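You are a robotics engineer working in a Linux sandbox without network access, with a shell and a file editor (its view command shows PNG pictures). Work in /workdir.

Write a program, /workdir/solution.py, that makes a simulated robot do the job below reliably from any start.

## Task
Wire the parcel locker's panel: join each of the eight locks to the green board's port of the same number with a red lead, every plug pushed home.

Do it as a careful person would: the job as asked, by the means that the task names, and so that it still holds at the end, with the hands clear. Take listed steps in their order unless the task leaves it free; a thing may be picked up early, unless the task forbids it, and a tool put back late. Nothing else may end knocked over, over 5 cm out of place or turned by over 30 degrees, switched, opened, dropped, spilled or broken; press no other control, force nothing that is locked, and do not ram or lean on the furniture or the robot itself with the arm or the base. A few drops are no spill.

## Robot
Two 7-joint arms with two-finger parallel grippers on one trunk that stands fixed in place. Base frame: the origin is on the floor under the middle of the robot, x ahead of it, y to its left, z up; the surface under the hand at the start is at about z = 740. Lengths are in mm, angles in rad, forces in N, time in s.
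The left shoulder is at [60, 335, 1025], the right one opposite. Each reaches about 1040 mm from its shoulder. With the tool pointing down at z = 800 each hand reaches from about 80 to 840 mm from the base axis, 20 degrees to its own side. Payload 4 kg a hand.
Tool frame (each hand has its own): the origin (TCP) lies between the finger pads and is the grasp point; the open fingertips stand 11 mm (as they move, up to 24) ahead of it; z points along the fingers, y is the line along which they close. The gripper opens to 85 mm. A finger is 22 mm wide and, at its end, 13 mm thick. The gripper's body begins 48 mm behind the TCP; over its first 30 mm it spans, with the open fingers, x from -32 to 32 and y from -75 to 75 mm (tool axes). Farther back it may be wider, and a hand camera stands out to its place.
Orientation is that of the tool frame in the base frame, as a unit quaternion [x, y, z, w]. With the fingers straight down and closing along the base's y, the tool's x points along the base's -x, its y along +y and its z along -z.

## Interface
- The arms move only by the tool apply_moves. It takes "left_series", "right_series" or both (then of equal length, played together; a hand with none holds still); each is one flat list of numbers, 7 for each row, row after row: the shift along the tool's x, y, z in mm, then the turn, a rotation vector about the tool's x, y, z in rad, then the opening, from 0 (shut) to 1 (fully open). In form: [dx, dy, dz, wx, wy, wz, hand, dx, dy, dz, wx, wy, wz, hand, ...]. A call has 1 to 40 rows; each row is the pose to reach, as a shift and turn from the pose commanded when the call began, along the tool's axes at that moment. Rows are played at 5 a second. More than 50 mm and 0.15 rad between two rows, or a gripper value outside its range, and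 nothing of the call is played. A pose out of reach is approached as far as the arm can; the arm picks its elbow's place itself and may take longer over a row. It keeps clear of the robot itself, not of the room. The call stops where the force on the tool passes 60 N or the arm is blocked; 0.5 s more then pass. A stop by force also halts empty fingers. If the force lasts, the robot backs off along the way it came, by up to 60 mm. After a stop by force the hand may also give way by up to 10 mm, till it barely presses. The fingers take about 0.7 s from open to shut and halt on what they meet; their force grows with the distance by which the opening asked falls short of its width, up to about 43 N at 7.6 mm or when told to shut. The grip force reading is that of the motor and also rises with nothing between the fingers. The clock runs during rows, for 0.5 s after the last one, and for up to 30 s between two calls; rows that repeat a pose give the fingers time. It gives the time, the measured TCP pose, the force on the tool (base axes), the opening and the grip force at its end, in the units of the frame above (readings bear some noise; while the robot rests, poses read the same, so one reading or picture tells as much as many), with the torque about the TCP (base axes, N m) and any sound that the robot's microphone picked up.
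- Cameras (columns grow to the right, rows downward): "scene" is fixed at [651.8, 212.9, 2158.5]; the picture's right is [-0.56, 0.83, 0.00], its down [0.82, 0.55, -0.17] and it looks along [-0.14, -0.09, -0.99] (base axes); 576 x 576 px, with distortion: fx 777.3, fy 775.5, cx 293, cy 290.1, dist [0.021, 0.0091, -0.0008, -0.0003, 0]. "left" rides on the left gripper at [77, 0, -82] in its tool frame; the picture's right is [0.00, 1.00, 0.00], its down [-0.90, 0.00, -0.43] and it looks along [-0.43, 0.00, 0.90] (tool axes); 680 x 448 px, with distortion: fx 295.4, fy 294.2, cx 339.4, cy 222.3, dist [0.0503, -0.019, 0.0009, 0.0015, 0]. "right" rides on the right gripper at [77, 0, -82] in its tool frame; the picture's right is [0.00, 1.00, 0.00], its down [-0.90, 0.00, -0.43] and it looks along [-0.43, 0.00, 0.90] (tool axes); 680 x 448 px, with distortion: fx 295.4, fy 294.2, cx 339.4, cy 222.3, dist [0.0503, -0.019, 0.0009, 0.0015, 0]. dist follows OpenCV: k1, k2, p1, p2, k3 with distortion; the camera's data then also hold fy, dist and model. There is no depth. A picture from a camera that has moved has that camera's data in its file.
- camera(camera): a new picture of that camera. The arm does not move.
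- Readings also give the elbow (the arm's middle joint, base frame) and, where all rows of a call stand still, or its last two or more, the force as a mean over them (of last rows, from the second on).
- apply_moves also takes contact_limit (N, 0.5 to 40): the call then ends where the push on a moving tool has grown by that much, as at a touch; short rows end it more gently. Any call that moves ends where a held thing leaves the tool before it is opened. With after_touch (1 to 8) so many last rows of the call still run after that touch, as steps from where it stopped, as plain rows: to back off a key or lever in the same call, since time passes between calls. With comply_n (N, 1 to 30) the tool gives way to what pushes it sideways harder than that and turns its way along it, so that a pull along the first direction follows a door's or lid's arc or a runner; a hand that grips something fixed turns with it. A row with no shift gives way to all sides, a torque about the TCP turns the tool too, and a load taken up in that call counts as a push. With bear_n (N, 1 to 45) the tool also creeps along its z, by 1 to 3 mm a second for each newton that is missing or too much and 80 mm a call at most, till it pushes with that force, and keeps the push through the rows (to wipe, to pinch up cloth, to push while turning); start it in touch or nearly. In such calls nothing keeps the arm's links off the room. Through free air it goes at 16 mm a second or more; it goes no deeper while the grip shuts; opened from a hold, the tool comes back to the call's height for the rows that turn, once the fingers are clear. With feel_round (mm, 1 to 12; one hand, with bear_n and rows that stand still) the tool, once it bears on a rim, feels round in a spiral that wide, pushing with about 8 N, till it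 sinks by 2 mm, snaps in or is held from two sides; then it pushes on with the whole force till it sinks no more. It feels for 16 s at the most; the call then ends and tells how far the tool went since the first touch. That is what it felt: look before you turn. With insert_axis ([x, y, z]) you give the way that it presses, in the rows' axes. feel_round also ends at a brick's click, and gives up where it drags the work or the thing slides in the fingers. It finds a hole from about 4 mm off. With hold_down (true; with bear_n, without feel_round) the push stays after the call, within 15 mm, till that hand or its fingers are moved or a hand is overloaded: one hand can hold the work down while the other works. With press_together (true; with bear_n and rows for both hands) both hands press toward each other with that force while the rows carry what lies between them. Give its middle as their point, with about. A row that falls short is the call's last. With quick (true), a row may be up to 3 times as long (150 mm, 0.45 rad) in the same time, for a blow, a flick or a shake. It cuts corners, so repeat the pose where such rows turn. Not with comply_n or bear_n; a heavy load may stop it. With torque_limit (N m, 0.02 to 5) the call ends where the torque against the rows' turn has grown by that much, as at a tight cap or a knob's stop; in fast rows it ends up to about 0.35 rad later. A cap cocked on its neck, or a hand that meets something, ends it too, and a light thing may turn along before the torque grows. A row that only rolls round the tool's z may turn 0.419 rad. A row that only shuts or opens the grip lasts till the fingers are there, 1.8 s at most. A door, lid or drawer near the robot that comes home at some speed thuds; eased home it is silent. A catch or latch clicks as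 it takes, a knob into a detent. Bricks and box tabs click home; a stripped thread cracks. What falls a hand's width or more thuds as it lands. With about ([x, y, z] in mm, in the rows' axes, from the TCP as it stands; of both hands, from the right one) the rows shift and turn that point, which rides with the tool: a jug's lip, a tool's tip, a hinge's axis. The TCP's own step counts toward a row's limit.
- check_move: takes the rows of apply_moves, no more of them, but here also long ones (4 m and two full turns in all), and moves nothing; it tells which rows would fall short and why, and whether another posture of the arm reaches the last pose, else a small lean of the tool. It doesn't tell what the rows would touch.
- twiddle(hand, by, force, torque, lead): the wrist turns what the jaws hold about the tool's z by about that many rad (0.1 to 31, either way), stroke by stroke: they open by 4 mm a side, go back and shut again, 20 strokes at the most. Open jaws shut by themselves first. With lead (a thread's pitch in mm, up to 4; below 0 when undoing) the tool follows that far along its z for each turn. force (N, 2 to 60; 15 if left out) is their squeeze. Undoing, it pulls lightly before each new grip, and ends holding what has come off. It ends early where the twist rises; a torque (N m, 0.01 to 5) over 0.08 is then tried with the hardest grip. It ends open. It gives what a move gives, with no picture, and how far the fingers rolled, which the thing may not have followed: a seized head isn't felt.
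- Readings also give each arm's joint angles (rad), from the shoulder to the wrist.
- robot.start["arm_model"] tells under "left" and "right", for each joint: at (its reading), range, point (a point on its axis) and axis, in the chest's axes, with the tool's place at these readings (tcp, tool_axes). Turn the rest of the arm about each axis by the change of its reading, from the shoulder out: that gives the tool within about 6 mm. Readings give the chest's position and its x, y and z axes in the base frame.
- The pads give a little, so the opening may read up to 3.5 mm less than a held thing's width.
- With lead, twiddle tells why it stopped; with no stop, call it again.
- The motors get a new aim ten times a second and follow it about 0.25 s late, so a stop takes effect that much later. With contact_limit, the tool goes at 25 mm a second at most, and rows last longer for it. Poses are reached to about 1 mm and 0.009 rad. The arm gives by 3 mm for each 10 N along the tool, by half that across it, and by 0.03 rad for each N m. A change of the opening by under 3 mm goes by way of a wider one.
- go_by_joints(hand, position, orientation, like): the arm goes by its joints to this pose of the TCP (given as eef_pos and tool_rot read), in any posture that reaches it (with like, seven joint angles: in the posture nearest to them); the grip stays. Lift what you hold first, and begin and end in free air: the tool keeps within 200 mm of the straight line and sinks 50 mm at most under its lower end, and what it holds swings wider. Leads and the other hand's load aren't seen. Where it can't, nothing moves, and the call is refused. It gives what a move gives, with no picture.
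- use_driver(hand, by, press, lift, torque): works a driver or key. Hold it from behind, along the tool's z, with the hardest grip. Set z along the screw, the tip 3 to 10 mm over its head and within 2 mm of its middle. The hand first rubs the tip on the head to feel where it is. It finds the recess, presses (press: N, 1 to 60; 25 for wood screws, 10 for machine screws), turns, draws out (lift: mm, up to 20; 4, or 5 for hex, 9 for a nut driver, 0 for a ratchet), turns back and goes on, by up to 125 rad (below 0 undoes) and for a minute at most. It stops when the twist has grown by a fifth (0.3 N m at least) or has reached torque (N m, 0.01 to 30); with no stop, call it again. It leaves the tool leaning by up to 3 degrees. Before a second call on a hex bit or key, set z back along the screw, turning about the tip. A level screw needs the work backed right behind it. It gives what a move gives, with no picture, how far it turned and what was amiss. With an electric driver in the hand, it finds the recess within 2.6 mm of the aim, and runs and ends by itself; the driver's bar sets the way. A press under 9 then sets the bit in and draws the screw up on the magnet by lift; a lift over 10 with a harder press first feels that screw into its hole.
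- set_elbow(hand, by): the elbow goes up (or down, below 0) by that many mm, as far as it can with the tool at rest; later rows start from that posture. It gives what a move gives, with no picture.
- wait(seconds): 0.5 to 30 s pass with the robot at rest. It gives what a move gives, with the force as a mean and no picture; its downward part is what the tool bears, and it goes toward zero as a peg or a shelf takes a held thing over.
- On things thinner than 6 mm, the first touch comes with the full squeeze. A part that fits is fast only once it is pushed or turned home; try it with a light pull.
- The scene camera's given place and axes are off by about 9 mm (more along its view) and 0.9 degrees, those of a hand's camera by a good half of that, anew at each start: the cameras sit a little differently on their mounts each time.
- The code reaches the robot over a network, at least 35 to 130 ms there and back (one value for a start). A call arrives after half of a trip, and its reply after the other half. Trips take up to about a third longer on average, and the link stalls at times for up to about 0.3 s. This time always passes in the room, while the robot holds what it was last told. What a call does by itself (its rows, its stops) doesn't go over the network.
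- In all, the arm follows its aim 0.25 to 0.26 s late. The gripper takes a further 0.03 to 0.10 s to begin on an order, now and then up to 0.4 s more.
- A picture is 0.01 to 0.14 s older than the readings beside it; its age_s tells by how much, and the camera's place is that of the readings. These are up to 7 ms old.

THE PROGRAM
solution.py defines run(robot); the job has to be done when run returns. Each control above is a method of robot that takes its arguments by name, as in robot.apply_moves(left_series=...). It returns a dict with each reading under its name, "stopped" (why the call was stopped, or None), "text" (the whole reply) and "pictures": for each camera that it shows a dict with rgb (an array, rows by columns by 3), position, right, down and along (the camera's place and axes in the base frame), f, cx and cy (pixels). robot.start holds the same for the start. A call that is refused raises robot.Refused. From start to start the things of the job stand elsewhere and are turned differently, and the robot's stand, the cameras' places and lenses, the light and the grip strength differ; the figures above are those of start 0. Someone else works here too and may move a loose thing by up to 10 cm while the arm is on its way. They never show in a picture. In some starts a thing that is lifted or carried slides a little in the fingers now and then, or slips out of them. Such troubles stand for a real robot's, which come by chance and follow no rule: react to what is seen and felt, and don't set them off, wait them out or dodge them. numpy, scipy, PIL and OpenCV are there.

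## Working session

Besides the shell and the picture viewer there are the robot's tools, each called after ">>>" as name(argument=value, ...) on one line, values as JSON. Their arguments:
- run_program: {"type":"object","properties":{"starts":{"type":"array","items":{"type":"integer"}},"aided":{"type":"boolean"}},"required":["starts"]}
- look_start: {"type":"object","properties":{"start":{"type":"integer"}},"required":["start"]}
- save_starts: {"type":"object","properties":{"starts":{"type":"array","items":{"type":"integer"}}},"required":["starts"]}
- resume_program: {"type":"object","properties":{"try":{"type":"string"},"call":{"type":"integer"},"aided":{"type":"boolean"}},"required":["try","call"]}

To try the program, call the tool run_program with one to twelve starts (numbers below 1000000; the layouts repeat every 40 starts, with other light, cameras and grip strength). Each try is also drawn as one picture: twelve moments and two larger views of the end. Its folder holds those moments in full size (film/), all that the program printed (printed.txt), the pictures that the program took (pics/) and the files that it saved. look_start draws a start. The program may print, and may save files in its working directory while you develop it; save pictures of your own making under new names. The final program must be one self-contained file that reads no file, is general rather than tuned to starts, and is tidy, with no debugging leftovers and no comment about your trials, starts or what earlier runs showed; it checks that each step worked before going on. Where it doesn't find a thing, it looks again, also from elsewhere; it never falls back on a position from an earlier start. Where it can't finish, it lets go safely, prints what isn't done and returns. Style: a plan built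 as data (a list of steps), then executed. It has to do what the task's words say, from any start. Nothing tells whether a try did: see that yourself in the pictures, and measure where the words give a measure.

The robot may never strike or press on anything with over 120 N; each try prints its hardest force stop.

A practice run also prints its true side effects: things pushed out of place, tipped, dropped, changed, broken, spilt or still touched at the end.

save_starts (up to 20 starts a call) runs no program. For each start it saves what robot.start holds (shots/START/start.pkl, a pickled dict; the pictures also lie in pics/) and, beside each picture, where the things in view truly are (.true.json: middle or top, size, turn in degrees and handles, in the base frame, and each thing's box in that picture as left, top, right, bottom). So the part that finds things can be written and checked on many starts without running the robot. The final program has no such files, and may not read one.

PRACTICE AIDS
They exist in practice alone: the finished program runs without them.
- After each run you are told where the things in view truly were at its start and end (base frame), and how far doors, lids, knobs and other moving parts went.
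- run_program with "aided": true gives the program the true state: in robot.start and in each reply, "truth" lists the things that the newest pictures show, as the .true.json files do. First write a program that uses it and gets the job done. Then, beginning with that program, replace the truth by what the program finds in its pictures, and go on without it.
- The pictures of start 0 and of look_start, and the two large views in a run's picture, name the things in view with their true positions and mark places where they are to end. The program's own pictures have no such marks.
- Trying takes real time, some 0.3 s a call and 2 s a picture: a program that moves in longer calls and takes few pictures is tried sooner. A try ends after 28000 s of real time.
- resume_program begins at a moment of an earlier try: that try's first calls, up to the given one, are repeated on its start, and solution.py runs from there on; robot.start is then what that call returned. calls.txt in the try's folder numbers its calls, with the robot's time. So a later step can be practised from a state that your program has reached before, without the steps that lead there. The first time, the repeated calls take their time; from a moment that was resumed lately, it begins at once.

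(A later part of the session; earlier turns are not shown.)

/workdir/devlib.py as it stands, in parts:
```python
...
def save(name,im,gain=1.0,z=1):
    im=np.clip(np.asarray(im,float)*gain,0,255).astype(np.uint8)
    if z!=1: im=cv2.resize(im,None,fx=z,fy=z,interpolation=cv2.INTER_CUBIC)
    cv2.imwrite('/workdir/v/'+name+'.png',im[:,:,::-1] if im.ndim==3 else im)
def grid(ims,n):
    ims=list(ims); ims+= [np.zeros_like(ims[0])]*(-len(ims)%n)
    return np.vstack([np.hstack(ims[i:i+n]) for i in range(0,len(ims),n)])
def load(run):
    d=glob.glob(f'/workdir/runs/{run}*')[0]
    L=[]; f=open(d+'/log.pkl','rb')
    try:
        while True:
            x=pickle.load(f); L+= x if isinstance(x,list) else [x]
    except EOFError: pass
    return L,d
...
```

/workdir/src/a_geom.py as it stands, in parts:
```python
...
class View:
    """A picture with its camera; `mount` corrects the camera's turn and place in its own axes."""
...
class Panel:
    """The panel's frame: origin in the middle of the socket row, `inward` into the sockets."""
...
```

```bash
cd /workdir; cat src/b_panel.py src/c_arms.py
```

```text
# ---------------------------------------------------------------- finding the panel

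def face_pattern(u, v):
    """Rough brightness and greenness of the panel's face at a grid of places."""
    grey, green = np.full(u.shape, 0.15, np.float32), np.zeros(u.shape, np.float32)

    def box(middle, half, low, high):
        return (abs(u - middle) < half) & (v > low) & (v < high)

    board = box(0, 139, -27, 42)
    grey[board], green[board] = 0.25, 1.0
    for middle in PORT_U.values():
        grey[box(middle, 5, 14, 29)], green[box(middle, 5, 14, 29)] = 0.6, 0.4
    for middle in LOCK_U.values():
        grey[box(middle, 26.5, -27, 44)] = 0.6
        grey[box(middle, 22, 14, 40)] = 0.9
    for middle in SOCKET_U.values():
        grey[box(middle, 9, -9, 9)], green[box(middle, 9, -9, 9)] = 0.15, 0.1
    return np.dstack([grey, green])


def face_channels(view, blur):
    rgb = cv2.GaussianBlur(view.rgb, (0, 0), blur)
    green = (rgb[..., 1] - rgb[..., 0]) / (rgb[..., 1] + rgb[..., 0] + 25)
    return np.dstack([np.log(rgb.mean(2) + 20), green]).astype(np.float32)


def slide_pattern(view, channels, panel, pattern, step, reach):
    """Correlation of the picture with the face's pattern, for shifts up to `reach` along the panel."""
    v = np.arange(-24, 42, step)
    u = np.arange(-388 - reach, 388 + reach + step / 2, step)[:pattern.shape[1] + 2 * int(reach / step)]
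    values, seen = view.sample(panel.point(*np.meshgrid(u, v)), channels)
    seen = seen.astype(np.float32)
    ones = np.ones(pattern.shape[:2], np.float32)
    size = fft.next_fast_len(len(u), True)

    def total(a, b):
        spectrum = (fft.rfft(a, size) * np.conj(fft.rfft(b, size))).sum(0)
        return fft.irfft(spectrum, size)[:a.shape[1] - b.shape[1] + 1].astype(float)

    count = np.maximum(total(seen, ones), 1.0)
    score = 0.0
    for c in range(2):
        a, b = (values[..., c] - values[..., c].mean()) * seen, pattern[..., c]
        sum_a, sum_b = total(a, ones), total(seen, b)
        spread = (total(a * a, ones) - sum_a ** 2 / count) * (total(seen, b * b) - sum_b ** 2 / count)
        score = score + 0.5 * (total(a, b) - sum_a * sum_b / count) / np.sqrt(np.maximum(spread, 1.0))
    return score * np.minimum(1.0, count / (0.35 * ones.size))


def search_panel(views, around, depths, yaws, step, reach):
    """The best-fitting panel among those shifted and turned from `around`, with its score."""
    pattern = face_pattern(*np.meshgrid(np.arange(-388, 388, step), np.arange(-24, 42, step)))
    pattern = cv2.GaussianBlur(pattern, (0, 0), 0.7)
    channels = [face_channels(view, 0.8) for view in views]
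    best = (-1.0, around)
    for yaw in yaws:
        for depth in depths:
            panel = Panel(*around.point(0, 0, -depth), around.yaw + yaw)
            score = np.mean([slide_pattern(v, c, panel, pattern, step, reach) for v, c in zip(views, channels)], 0)
            k = int(np.argmax(score))
            if score[k] > best[0]:
                best = (score[k], Panel(*panel.point(k * step - reach), panel.yaw))
    return best[1], best[0]


def find_panel(views):
    ahead = Panel(650.0, 0.0, TABLE_Z + SOCKET_HEIGHT, 0.0)
    panel, _ = search_panel(views, ahead, np.arange(-240, 241, 12), np.radians(np.arange(-18, 19, 2)), 6.0, 300)
    return search_panel(views, panel, np.arange(-12, 13, 3), np.radians(np.arange(-2, 2.1, 0.5)), 3.0, 15)


def find_ring(view, panel, u, reach):
    """Pixel of the bright ring of the socket near u, or None. A wide search also asks for its dark square."""
    step, half = 0.25, (12.0 if reach > 4 else 6.0)
    axis = np.arange(-half, half + step / 2, step)
    du, v = np.meshgrid(axis, axis)
    model = np.exp(-0.5 * ((np.hypot(du, v) - RING_RADIUS) / 0.7) ** 2) + 0.6 * (np.maximum(abs(du), abs(v)) > 9)
    axis = np.arange(-half - reach, half + reach + step / 2, step)
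    du, v = np.meshgrid(axis, axis)
    values, seen = view.sample(panel.point(u + du, v), np.log(view.rgb[..., 1] + 15), cubic=True)
    if not seen.all():
        return None
    score = cv2.matchTemplate(values, model.astype(np.float32), cv2.TM_CCOEFF_NORMED)
    row, col = np.unravel_index(np.argmax(score), score.shape)
    if score[row, col] < 0.55 or not (0 < row < len(score) - 1 and 0 < col < len(score) - 1):
        return None

    def peak(a, b, c):
        return 0.5 * (a - c) / (a - 2 * b + c)

    du = (col + peak(*score[row, col - 1:col + 2])) * step - reach
    v = (row + peak(*score[row - 1:row + 2, col])) * step - reach
    return view.project(panel.point(u + du, v))


def find_rings(view, panel, reach):
    """[(u, pixel)] of the sockets that the picture shows large enough."""
    found = []
    for u in SOCKET_U.values():
        corners = view.project(panel.point([u, u + 1, u], [0, 0, 1]))
        if np.linalg.svd(corners[1:] - corners[0])[1].min() > 0.6:
            pixel = find_ring(view, panel, u, reach)
            if pixel is not None:
                found.append((u, pixel))
    return found


def fit_mounts(sightings, panel):
    """Panel and both cameras' mounts from rings seen at many turns: [(hand, view, rings)]."""
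    def unpack(x):
        return Panel(*x[:4]), {"left": x[4:10], "right": x[10:16]}

    def misses(x):
        model, mounts = unpack(x)
        out = []
        for hand, view, rings in sightings:
            view.set_mount(mounts[hand])
            out.append((view.project(model.point([u for u, _ in rings])) - [p for _, p in rings]).ravel())
        return np.concatenate(out)

    weak = np.tile([5.0] * 3 + [0.01] * 3, 2)
    fit = optimize.least_squares(lambda x: np.r_[misses(x), x[4:] * weak, 0.3 * (x[2] - TABLE_Z - SOCKET_HEIGHT)],
                                 np.r_[panel.values, np.zeros(12)],
                                 loss="soft_l1", f_scale=0.3, x_scale=np.r_[1, 1, 1, 0.005, 0.01 / weak * 2.5])
    return (*unpack(fit.x), float(np.median(abs(misses(fit.x)))))


def calibrate(shots, panel):
    """Panel, mounts, the rings' median miss and their count for each hand, from [(hand, view)]."""
    for reach in (10.0, 5.0, 2.0):
        sightings = []
        for hand, view in shots:
            near = panel
            if reach > 5:
                near, _ = search_panel([view], panel, np.arange(-21, 22, 3), [0.0], 3.0, 15)
            rings = find_rings(view, near, reach)
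            if rings:
                sightings.append((hand, view, rings))
        if not sightings:
            return panel, None, np.inf, {}
        panel, mounts, miss = fit_mounts(sightings, panel)
        for hand, view in shots:
            view.set_mount(mounts[hand])
    counts = {hand: sorted(len(rings) for h, _, rings in sightings if h == hand) for hand in HANDS}
    return panel, mounts, miss, counts


# ---------------------------------------------------------------- moving

FULL_OPENING = 85.0


class Arms:
    """Absolute moves of both hands on top of the robot's relative rows."""

    def __init__(self, robot):
        self.robot = robot
        self.reply = robot.start
        self.aim = {hand: self.pose(hand) for hand in HANDS}
        self.grip = {hand: min(self.opening(hand), FULL_OPENING) for hand in HANDS}
        self.mount = {hand: np.zeros(6) for hand in HANDS}

    def pose(self, hand):
        return (np.array(self.reply[hand + "_eef_pos"], float),
                Rotation.from_quat(self.reply[hand + "_tool_rot"]).as_matrix())

    def opening(self, hand):
        return float(self.reply[hand + "_opening"])

    def force(self, hand):
        return np.array(self.reply[hand + "_wrist_force"], float)

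    def look(self, hand):
        return View(self.robot.camera(camera=hand)["pictures"][hand], self.mount[hand])

    def samples(self, hand, waypoints, step):
        """Poses and openings, one a row, through waypoints (position, axes, opening)."""
        (position, axes), grip = self.aim[hand], self.grip[hand]
        out = []
        for to_position, to_axes, to_grip in waypoints:
            to_position = position if to_position is None else np.asarray(to_position, float)
            to_axes = axes if to_axes is None else to_axes
            grip = grip if to_grip is None else to_grip
            turn = Rotation.from_matrix(axes.T @ to_axes).as_rotvec()
            count = int(np.ceil(max(np.linalg.norm(to_position - position) / step,
                                    np.linalg.norm(turn) / min(0.13, step / 200), 1e-3)))
            for k in np.arange(1, count + 1) / count:
                out.append((position + k * (to_position - position),
                            axes @ Rotation.from_rotvec(k * turn).as_matrix(), grip))
            position, axes = to_position, to_axes
        return out

    def move(self, paths, step=40.0, **options):
        """Plays {hand: waypoints}; returns why the robot stopped early, or None."""
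        samples = {hand: self.samples(hand, waypoints, step) for hand, waypoints in paths.items()}
        length = max(len(s) for s in samples.values())
        samples = {hand: s + s[-1:] * (length - len(s)) for hand, s in samples.items()}
        for first in range(0, length, 40):
            series = {}
            for hand, poses in samples.items():
                position, axes = self.aim[hand]
                rows = [[*axes.T @ (p - position), *Rotation.from_matrix(axes.T @ a).as_rotvec(), g / FULL_OPENING]
                        for p, a, g in poses[first:first + 40]]
                series[hand + "_series"] = [float(x) for x in np.ravel(rows)]
            self.reply = self.robot.apply_moves(**series, **options)
            stopped = self.reply["stopped"]
            for hand, poses in samples.items():
                position, axes, self.grip[hand] = poses[first:first + 40][-1]
                at, turned = self.pose(hand)
                if not stopped and (np.linalg.norm(at - position) > 12
                                    or Rotation.from_matrix(axes.T @ turned).magnitude() > 0.05):
                    stopped = "fell short"
                self.aim[hand] = (position, axes)
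            if stopped:
                self.aim.update({hand: self.pose(hand) for hand in samples})
                return stopped
        return None
```

```bash
cd /workdir; cat dev.py exp.py devlib.py; ls runs runs/*; ls v | head -50
```

```text
import pickle, time, os
np.set_printoptions(precision=2, suppress=True, linewidth=200)
LOG=[]
_move=Arms.move
def _m(self,paths,**k):
    t=time.time(); r=_move(self,paths,**k)
    for h in paths:
        p,a=self.pose(h)
        print(f"t={self.reply['time']} {h[0]}",p,'err',(p-self.aim[h][0]).round(1),'rot',(1000*Rotation.from_matrix(a@self.aim[h][1].T).as_rotvec()).round(),'F',self.force(h),'open',self.opening(h),self.reply[h+'_grasp_force'],'q',np.round(self.reply[h+'_joint angles'],1),(r or '')[:70])
    extra=[l for l in self.reply['text'].split('\n') if not l.startswith(('left_','right_','chest','time','left joints','right joints','stopped in row'))]
    if extra: print('   >>',extra)
    return r
Arms.move=_m
_look=Arms.look
def _l(self,h):
    v=_look(self,h); LOG.append(dict(hand=h,picture=v.picture,mount=self.mount[h],reply={k:x for k,x in self.reply.items() if k!='pictures'}))
    pickle.dump(LOG[-1],open('log.pkl','ab')); print('picture',len(LOG)-1,h); return v
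Arms.look=_l
CAMERA=np.array([77.,0,-82])
def eye(panel,u,out,height,yaw=0,tilt=0):
    axes=tool_axes(panel.yaw+np.radians(yaw),np.radians(tilt))
    return panel.point(u,height-SOCKET_HEIGHT,out)-axes@CAMERA,axes,85
def run(robot):
    arms=Arms(robot)
    panel,score=find_panel([View(arms.robot.start['pictures'][h]) for h in HANDS])
    shots=[]
    for u,out,height,yaw,tilt in [(220,190,200,0,18),(130,125,200,40,10),(290,140,200,-30,10),(250,110,215,0,-3)]:
        arms.move({h:[eye(panel,SIDE[h]*u,out,height,SIDE[h]*yaw,tilt)] for h in HANDS})
        shots+=[(h,arms.look(h)) for h in HANDS]
    panel,arms.mount,miss,counts=calibrate(shots,panel)
    np.set_printoptions(precision=3); print('CAL',panel.values,arms.mount,miss,counts); np.set_printoptions(precision=1)
    pickle.dump((panel.values,arms.mount),open('cal.pkl','wb'))
    for ul,ur,out,height in [(330,-110,172,230),(110,-330,172,230),(220,-220,330,280)]:
        arms.move({'left':[eye(panel,ul,out,height)],'right':[eye(panel,ur,out,height)]})
        for h in HANDS: arms.look(h)
import pickle,time,glob,sys,json,os
for f in sorted(glob.glob('/workdir/src/*.py')): exec(compile(open(f).read(),f,'exec'))
np.set_printoptions(precision=2,suppress=True,linewidth=200)
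def save(name,im,gain=1.0,z=1):
    im=np.clip(np.asarray(im,float)*gain,0,255).astype(np.uint8)
    if z!=1: im=cv2.resize(im,None,fx=z,fy=z,interpolation=cv2.INTER_CUBIC)
    cv2.imwrite('/workdir/v/'+name+'.png',im[:,:,::-1] if im.ndim==3 else im)
def grid(ims,n):
    ims=list(ims); ims+= [np.zeros_like(ims[0])]*(-len(ims)%n)
    return np.vstack([np.hstack(ims[i:i+n]) for i in range(0,len(ims),n)])
def load(run):
    d=glob.glob(f'/workdir/runs/{run}*')[0]
    L=[]; f=open(d+'/log.pkl','rb')
    try:
        while True:
            x=pickle.load(f); L+= x if isinstance(x,list) else [x]
    except EOFError: pass
    return L,d
def ortho(v,P,res=1.0,U=(-300,300),O=(-30,330),z=743,uc=None):
    if uc is None: uc=P.coords(v.position)[0]
    u,o=np.meshgrid(np.arange(uc+U[1],uc+U[0],-res),np.arange(O[0],O[1],res))
    im,seen=v.sample(P.point(u,z-P.origin[2],o)); return im*seen[...,None]
runs:
003_start0
004_start0
004_start1
005_start0
006_start0
007_start22
007_start5
007_start6
007_start8

runs/003_start0:
calls.txt
film
film.png
log.pkl
pics
printed.txt
solution.py

runs/004_start0:
cal.pkl
calls.txt
film
film.png
log.pkl
pics
printed.txt
solution.py

runs/004_start1:
cal.pkl
calls.txt
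film
film.png
log.pkl
pics
printed.txt
solution.py

runs/005_start0:
calls.txt
film
film.png
log.pkl
pics
printed.txt
solution.py

runs/006_start0:
calls.txt
film
film.png
log.pkl
pics
printed.txt
solution.py

runs/007_start22:
cal.pkl
calls.txt
film
film.png
log.pkl
pics
printed.txt
solution.py

runs/007_start5:
cal.pkl
calls.txt
film
film.png
log.pkl
pics
printed.txt
solution.py

runs/007_start6:
cal.pkl
calls.txt
film
film.png
log.pkl
pics
printed.txt
solution.py

runs/007_start8:
cal.pkl
calls.txt
film
film.png
log.pkl
pics
printed.txt
solution.py
a.png
b.png
s0_left.png
s0_right.png
s0_scene.png
scene0.png
scene1.png
scene2.png
scene3.png
scene4.png
```

```bash
cd /workdir; cat > t1.py <<'EOF'
exec(open('devlib.py').read())
def survey(run):
    L,d=load(run); pv,m=pickle.load(open(d+'/cal.pkl','rb')); P=Panel(*pv)
    return P,[View(x['picture'],m[x['hand']]) for x in L],L
if __name__=='__main__':
    P,V,L=survey('007_start5')
    save('a',grid([v.rgb for v in V[8:14]],2),1.0,1.3)
    print(L[8]['reply'].keys()); print(L[8]['reply']['text'])
EOF
python3 t1.py; cat shots/5/pics/*left.true.json | head -c 1500; ls shots/5/pics; cat runs/007_start5/calls.txt
```

```text
dict_keys(['stopped', 'text', 'time', 'left_eef_pos', 'left_tool_rot', 'left_wrist_force', 'left_moment', 'left_opening', 'left_grasp_force', 'left_joint angles', 'left_elbow', 'right_eef_pos', 'right_tool_rot', 'right_wrist_force', 'right_moment', 'right_opening', 'right_grasp_force', 'right_joint angles', 'right_elbow', "left joints allow a turn about the tool's z of", "right joints allow a turn about the tool's z of", 'chest position', 'chest axes'])
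time: 21.0
left_eef_pos: [485.2, 211.3, 888.6]
left_tool_rot: [0.0, 1.0, 0.0, 0.002]
left_wrist_force: [-0.1, 0.0, 0.5]
left_moment: [-0.02, 0.0, 0.0]
left_opening: 85.2
left_grasp_force: 0.0
left_joint angles: [-0.108, 0.559, -0.56, 1.752, 0.36, 0.932, 2.541]
left_elbow: [275.1, 358.7, 1383.6]
right_eef_pos: [484.7, -229.5, 888.1]
right_tool_rot: [0.0, 1.0, -0.001, -0.002]
right_wrist_force: [-0.2, -0.7, 0.1]
right_moment: [0.03, 0.0, 0.01]
right_opening: 85.2
right_grasp_force: 0.1
right_joint angles: [-0.442, 0.782, -1.129, 1.754, 0.78, 1.134, 2.201]
right_elbow: [319.3, -461.8, 1324.9]
left joints allow a turn about the tool's z of: [1.222, -6.283]
right joints allow a turn about the tool's z of: [6.283, -1.222]
chest position: [-0.2, 0.1, 1024.9]
chest axes: [[1.0, 0.0001, 0.0], [-0.0001, 1.0, 0.0], [0.0, 0.0, 1.0]]
{"time_s": 0.0, "things": [{"name": "lock lead", "centre": [395.0, 234.0, 743.0], "corners": [[312.0, 233.0, 742.0], [319.0, 206.0, 742.0], [491.0, 223.0, 746.0], [485.0, 269.0, 746.0]], "top_z": 747.0, "box": [398, 27, 445, 171]}, {"name": "barrel plug", "centre": [506.0, 272.0, 746.0], "size": [13.0, 13.0, 46.0], "yaw": -83.0, "tilt": 90, "foot_top_z": [740.0, 753.0], "box": [434, 166, 443, 194]}, {"name": "barrel plug", "centre": [512.0, 225.0, 746.0], "size": [13.0, 13.0, 46.0], "yaw": -83.0, "tilt": 90, "foot_top_z": [740.0, 753.0], "box": [402, 171, 411, 198]}, {"name": "lock lead", "centre": [365.0, 100.0, 743.0], "corners": [[282.0, 98.0, 742.0], [290.0, 71.0, 742.0], [462.0, 89.0, 746.0], [455.0, 136.0, 746.0]], "top_z": 747.0, "box": [294, -2, 352, 152]}, {"name": "barrel plug", "centre": [476.0, 138.0, 746.0], "size": [13.0, 13.0, 46.0], "yaw": -82.0, "tilt": 90, "foot_top_z": [740.0, 753.0], "box": [347, 147, 357, 177]}, {"name": "barrel plug",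 "centre": [482.0, 92.0, 746.0], "size": [13.0, 13.0, 46.0], "yaw": -82.0, "tilt": 90, "foot_top_z": [740.0, 753.0], "box": [316, 151, 327, 181]}, {"name": "lock lead", "centre": [339.0, 16.0, 743.0], "corners": [[259.0, 18.0, 742.0], [264.0, -13.0, 742.0], [436.0, 7.0, 746.0], [429.0, 54.0, 746.0]], "top_z": 747.0, "box": [222, -5, 294, 133]}, {"name": "barrel plug", "centre": [449.0, 57.0, 746.0], "size": [13.0, 13.0, 46.0], "yaw": -82.0, "tilt": 90, "foot_top_z": [740.0, 753.0], "box": [290, 128, 303, 160]}, {"name": "bar000_left.json
000_left.png
000_left.true.json
000_right.json
000_right.png
000_right.true.json
000_scene.json
000_scene.png
000_scene.true.json
1 8.4 s apply_moves
2 8.5 s camera
3 8.7 s camera
4 10.5 s apply_moves
5 10.7 s camera
6 10.8 s camera
7 13.5 s apply_moves
8 13.7 s camera
9 13.9 s camera
10 15.6 s apply_moves
11 15.7 s camera
12 15.9 s camera
13 21.0 s apply_moves
14 21.2 s camera
15 21.4 s camera
16 24.0 s apply_moves
17 24.2 s camera
18 24.4 s camera
19 26.8 s apply_moves
20 26.9 s camera
21 27.0 s camera
```

View /workdir/v/a.png

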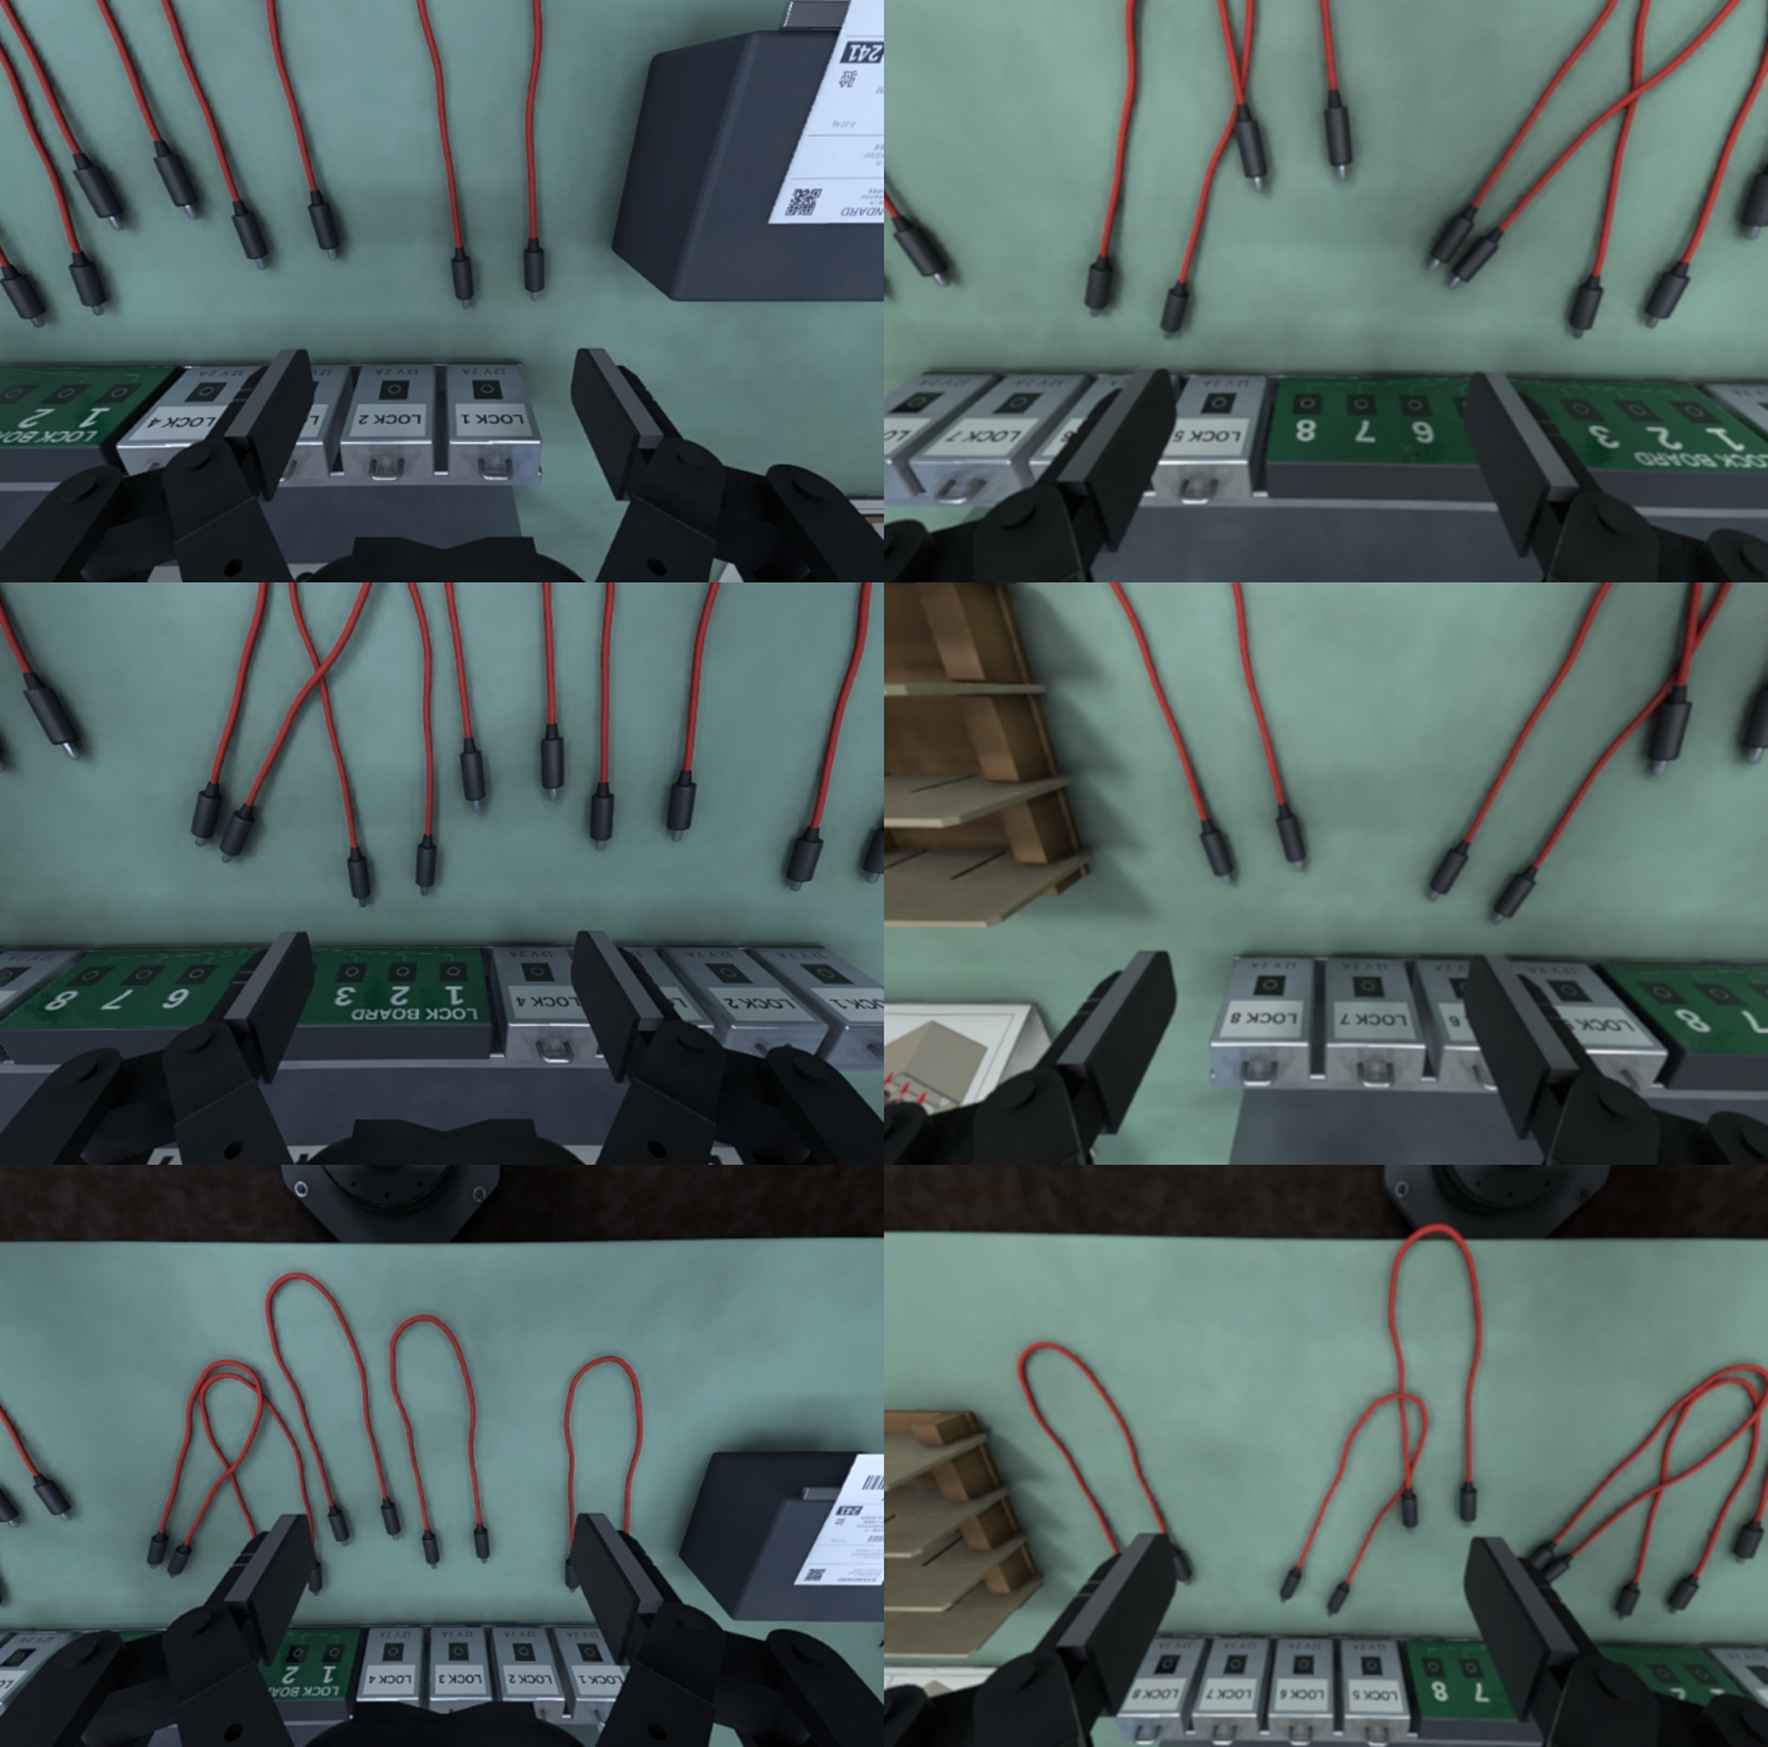

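```bash
cd /workdir; cat > t2.py <<'EOF'
exec(open('t1.py').read().split("if __name__")[0])
ims=[]
for run in ['007_start5','007_start6','007_start8','007_start22']:
    P,V,L=survey(run)
    ims.append(V[8].rgb); ims.append(V[13].rgb)
save('a',grid(ims,2),1.0,1)
# finger mask
M=np.median([v.rgb for run in ['007_start5','007_start6','007_start8','007_start22'] for v in survey(run)[1]],0)
save('b',M,2,2)
for run in ['007_start5','007_start6','007_start8','007_start22']:
    P,V,L=survey(run); print([ (V[i].focal,V[i].centre) for i in (8,9)], V[8].picture.keys())
EOF
python3 t2.py
```

```text
[(array([295.4, 294.2]), array([339.4, 222.3])), (array([295.4, 294.2]), array([339.4, 222.3]))] dict_keys(['position', 'right', 'down', 'along', 'f', 'cx', 'cy', 'fy', 'dist', 'model', 'age_s', 'rgb'])
[(array([295.4, 294.2]), array([339.4, 222.3])), (array([295.4, 294.2]), array([339.4, 222.3]))] dict_keys(['position', 'right', 'down', 'along', 'f', 'cx', 'cy', 'fy', 'dist', 'model', 'age_s', 'rgb'])
[(array([295.4, 294.2]), array([339.4, 222.3])), (array([295.4, 294.2]), array([339.4, 222.3]))] dict_keys(['position', 'right', 'down', 'along', 'f', 'cx', 'cy', 'fy', 'dist', 'model', 'age_s', 'rgb'])
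[(array([295.4, 294.2]), array([339.4, 222.3])), (array([295.4, 294.2]), array([339.4, 222.3]))] dict_keys(['position', 'right', 'down', 'along', 'f', 'cx', 'cy', 'fy', 'dist', 'model', 'age_s', 'rgb'])
```

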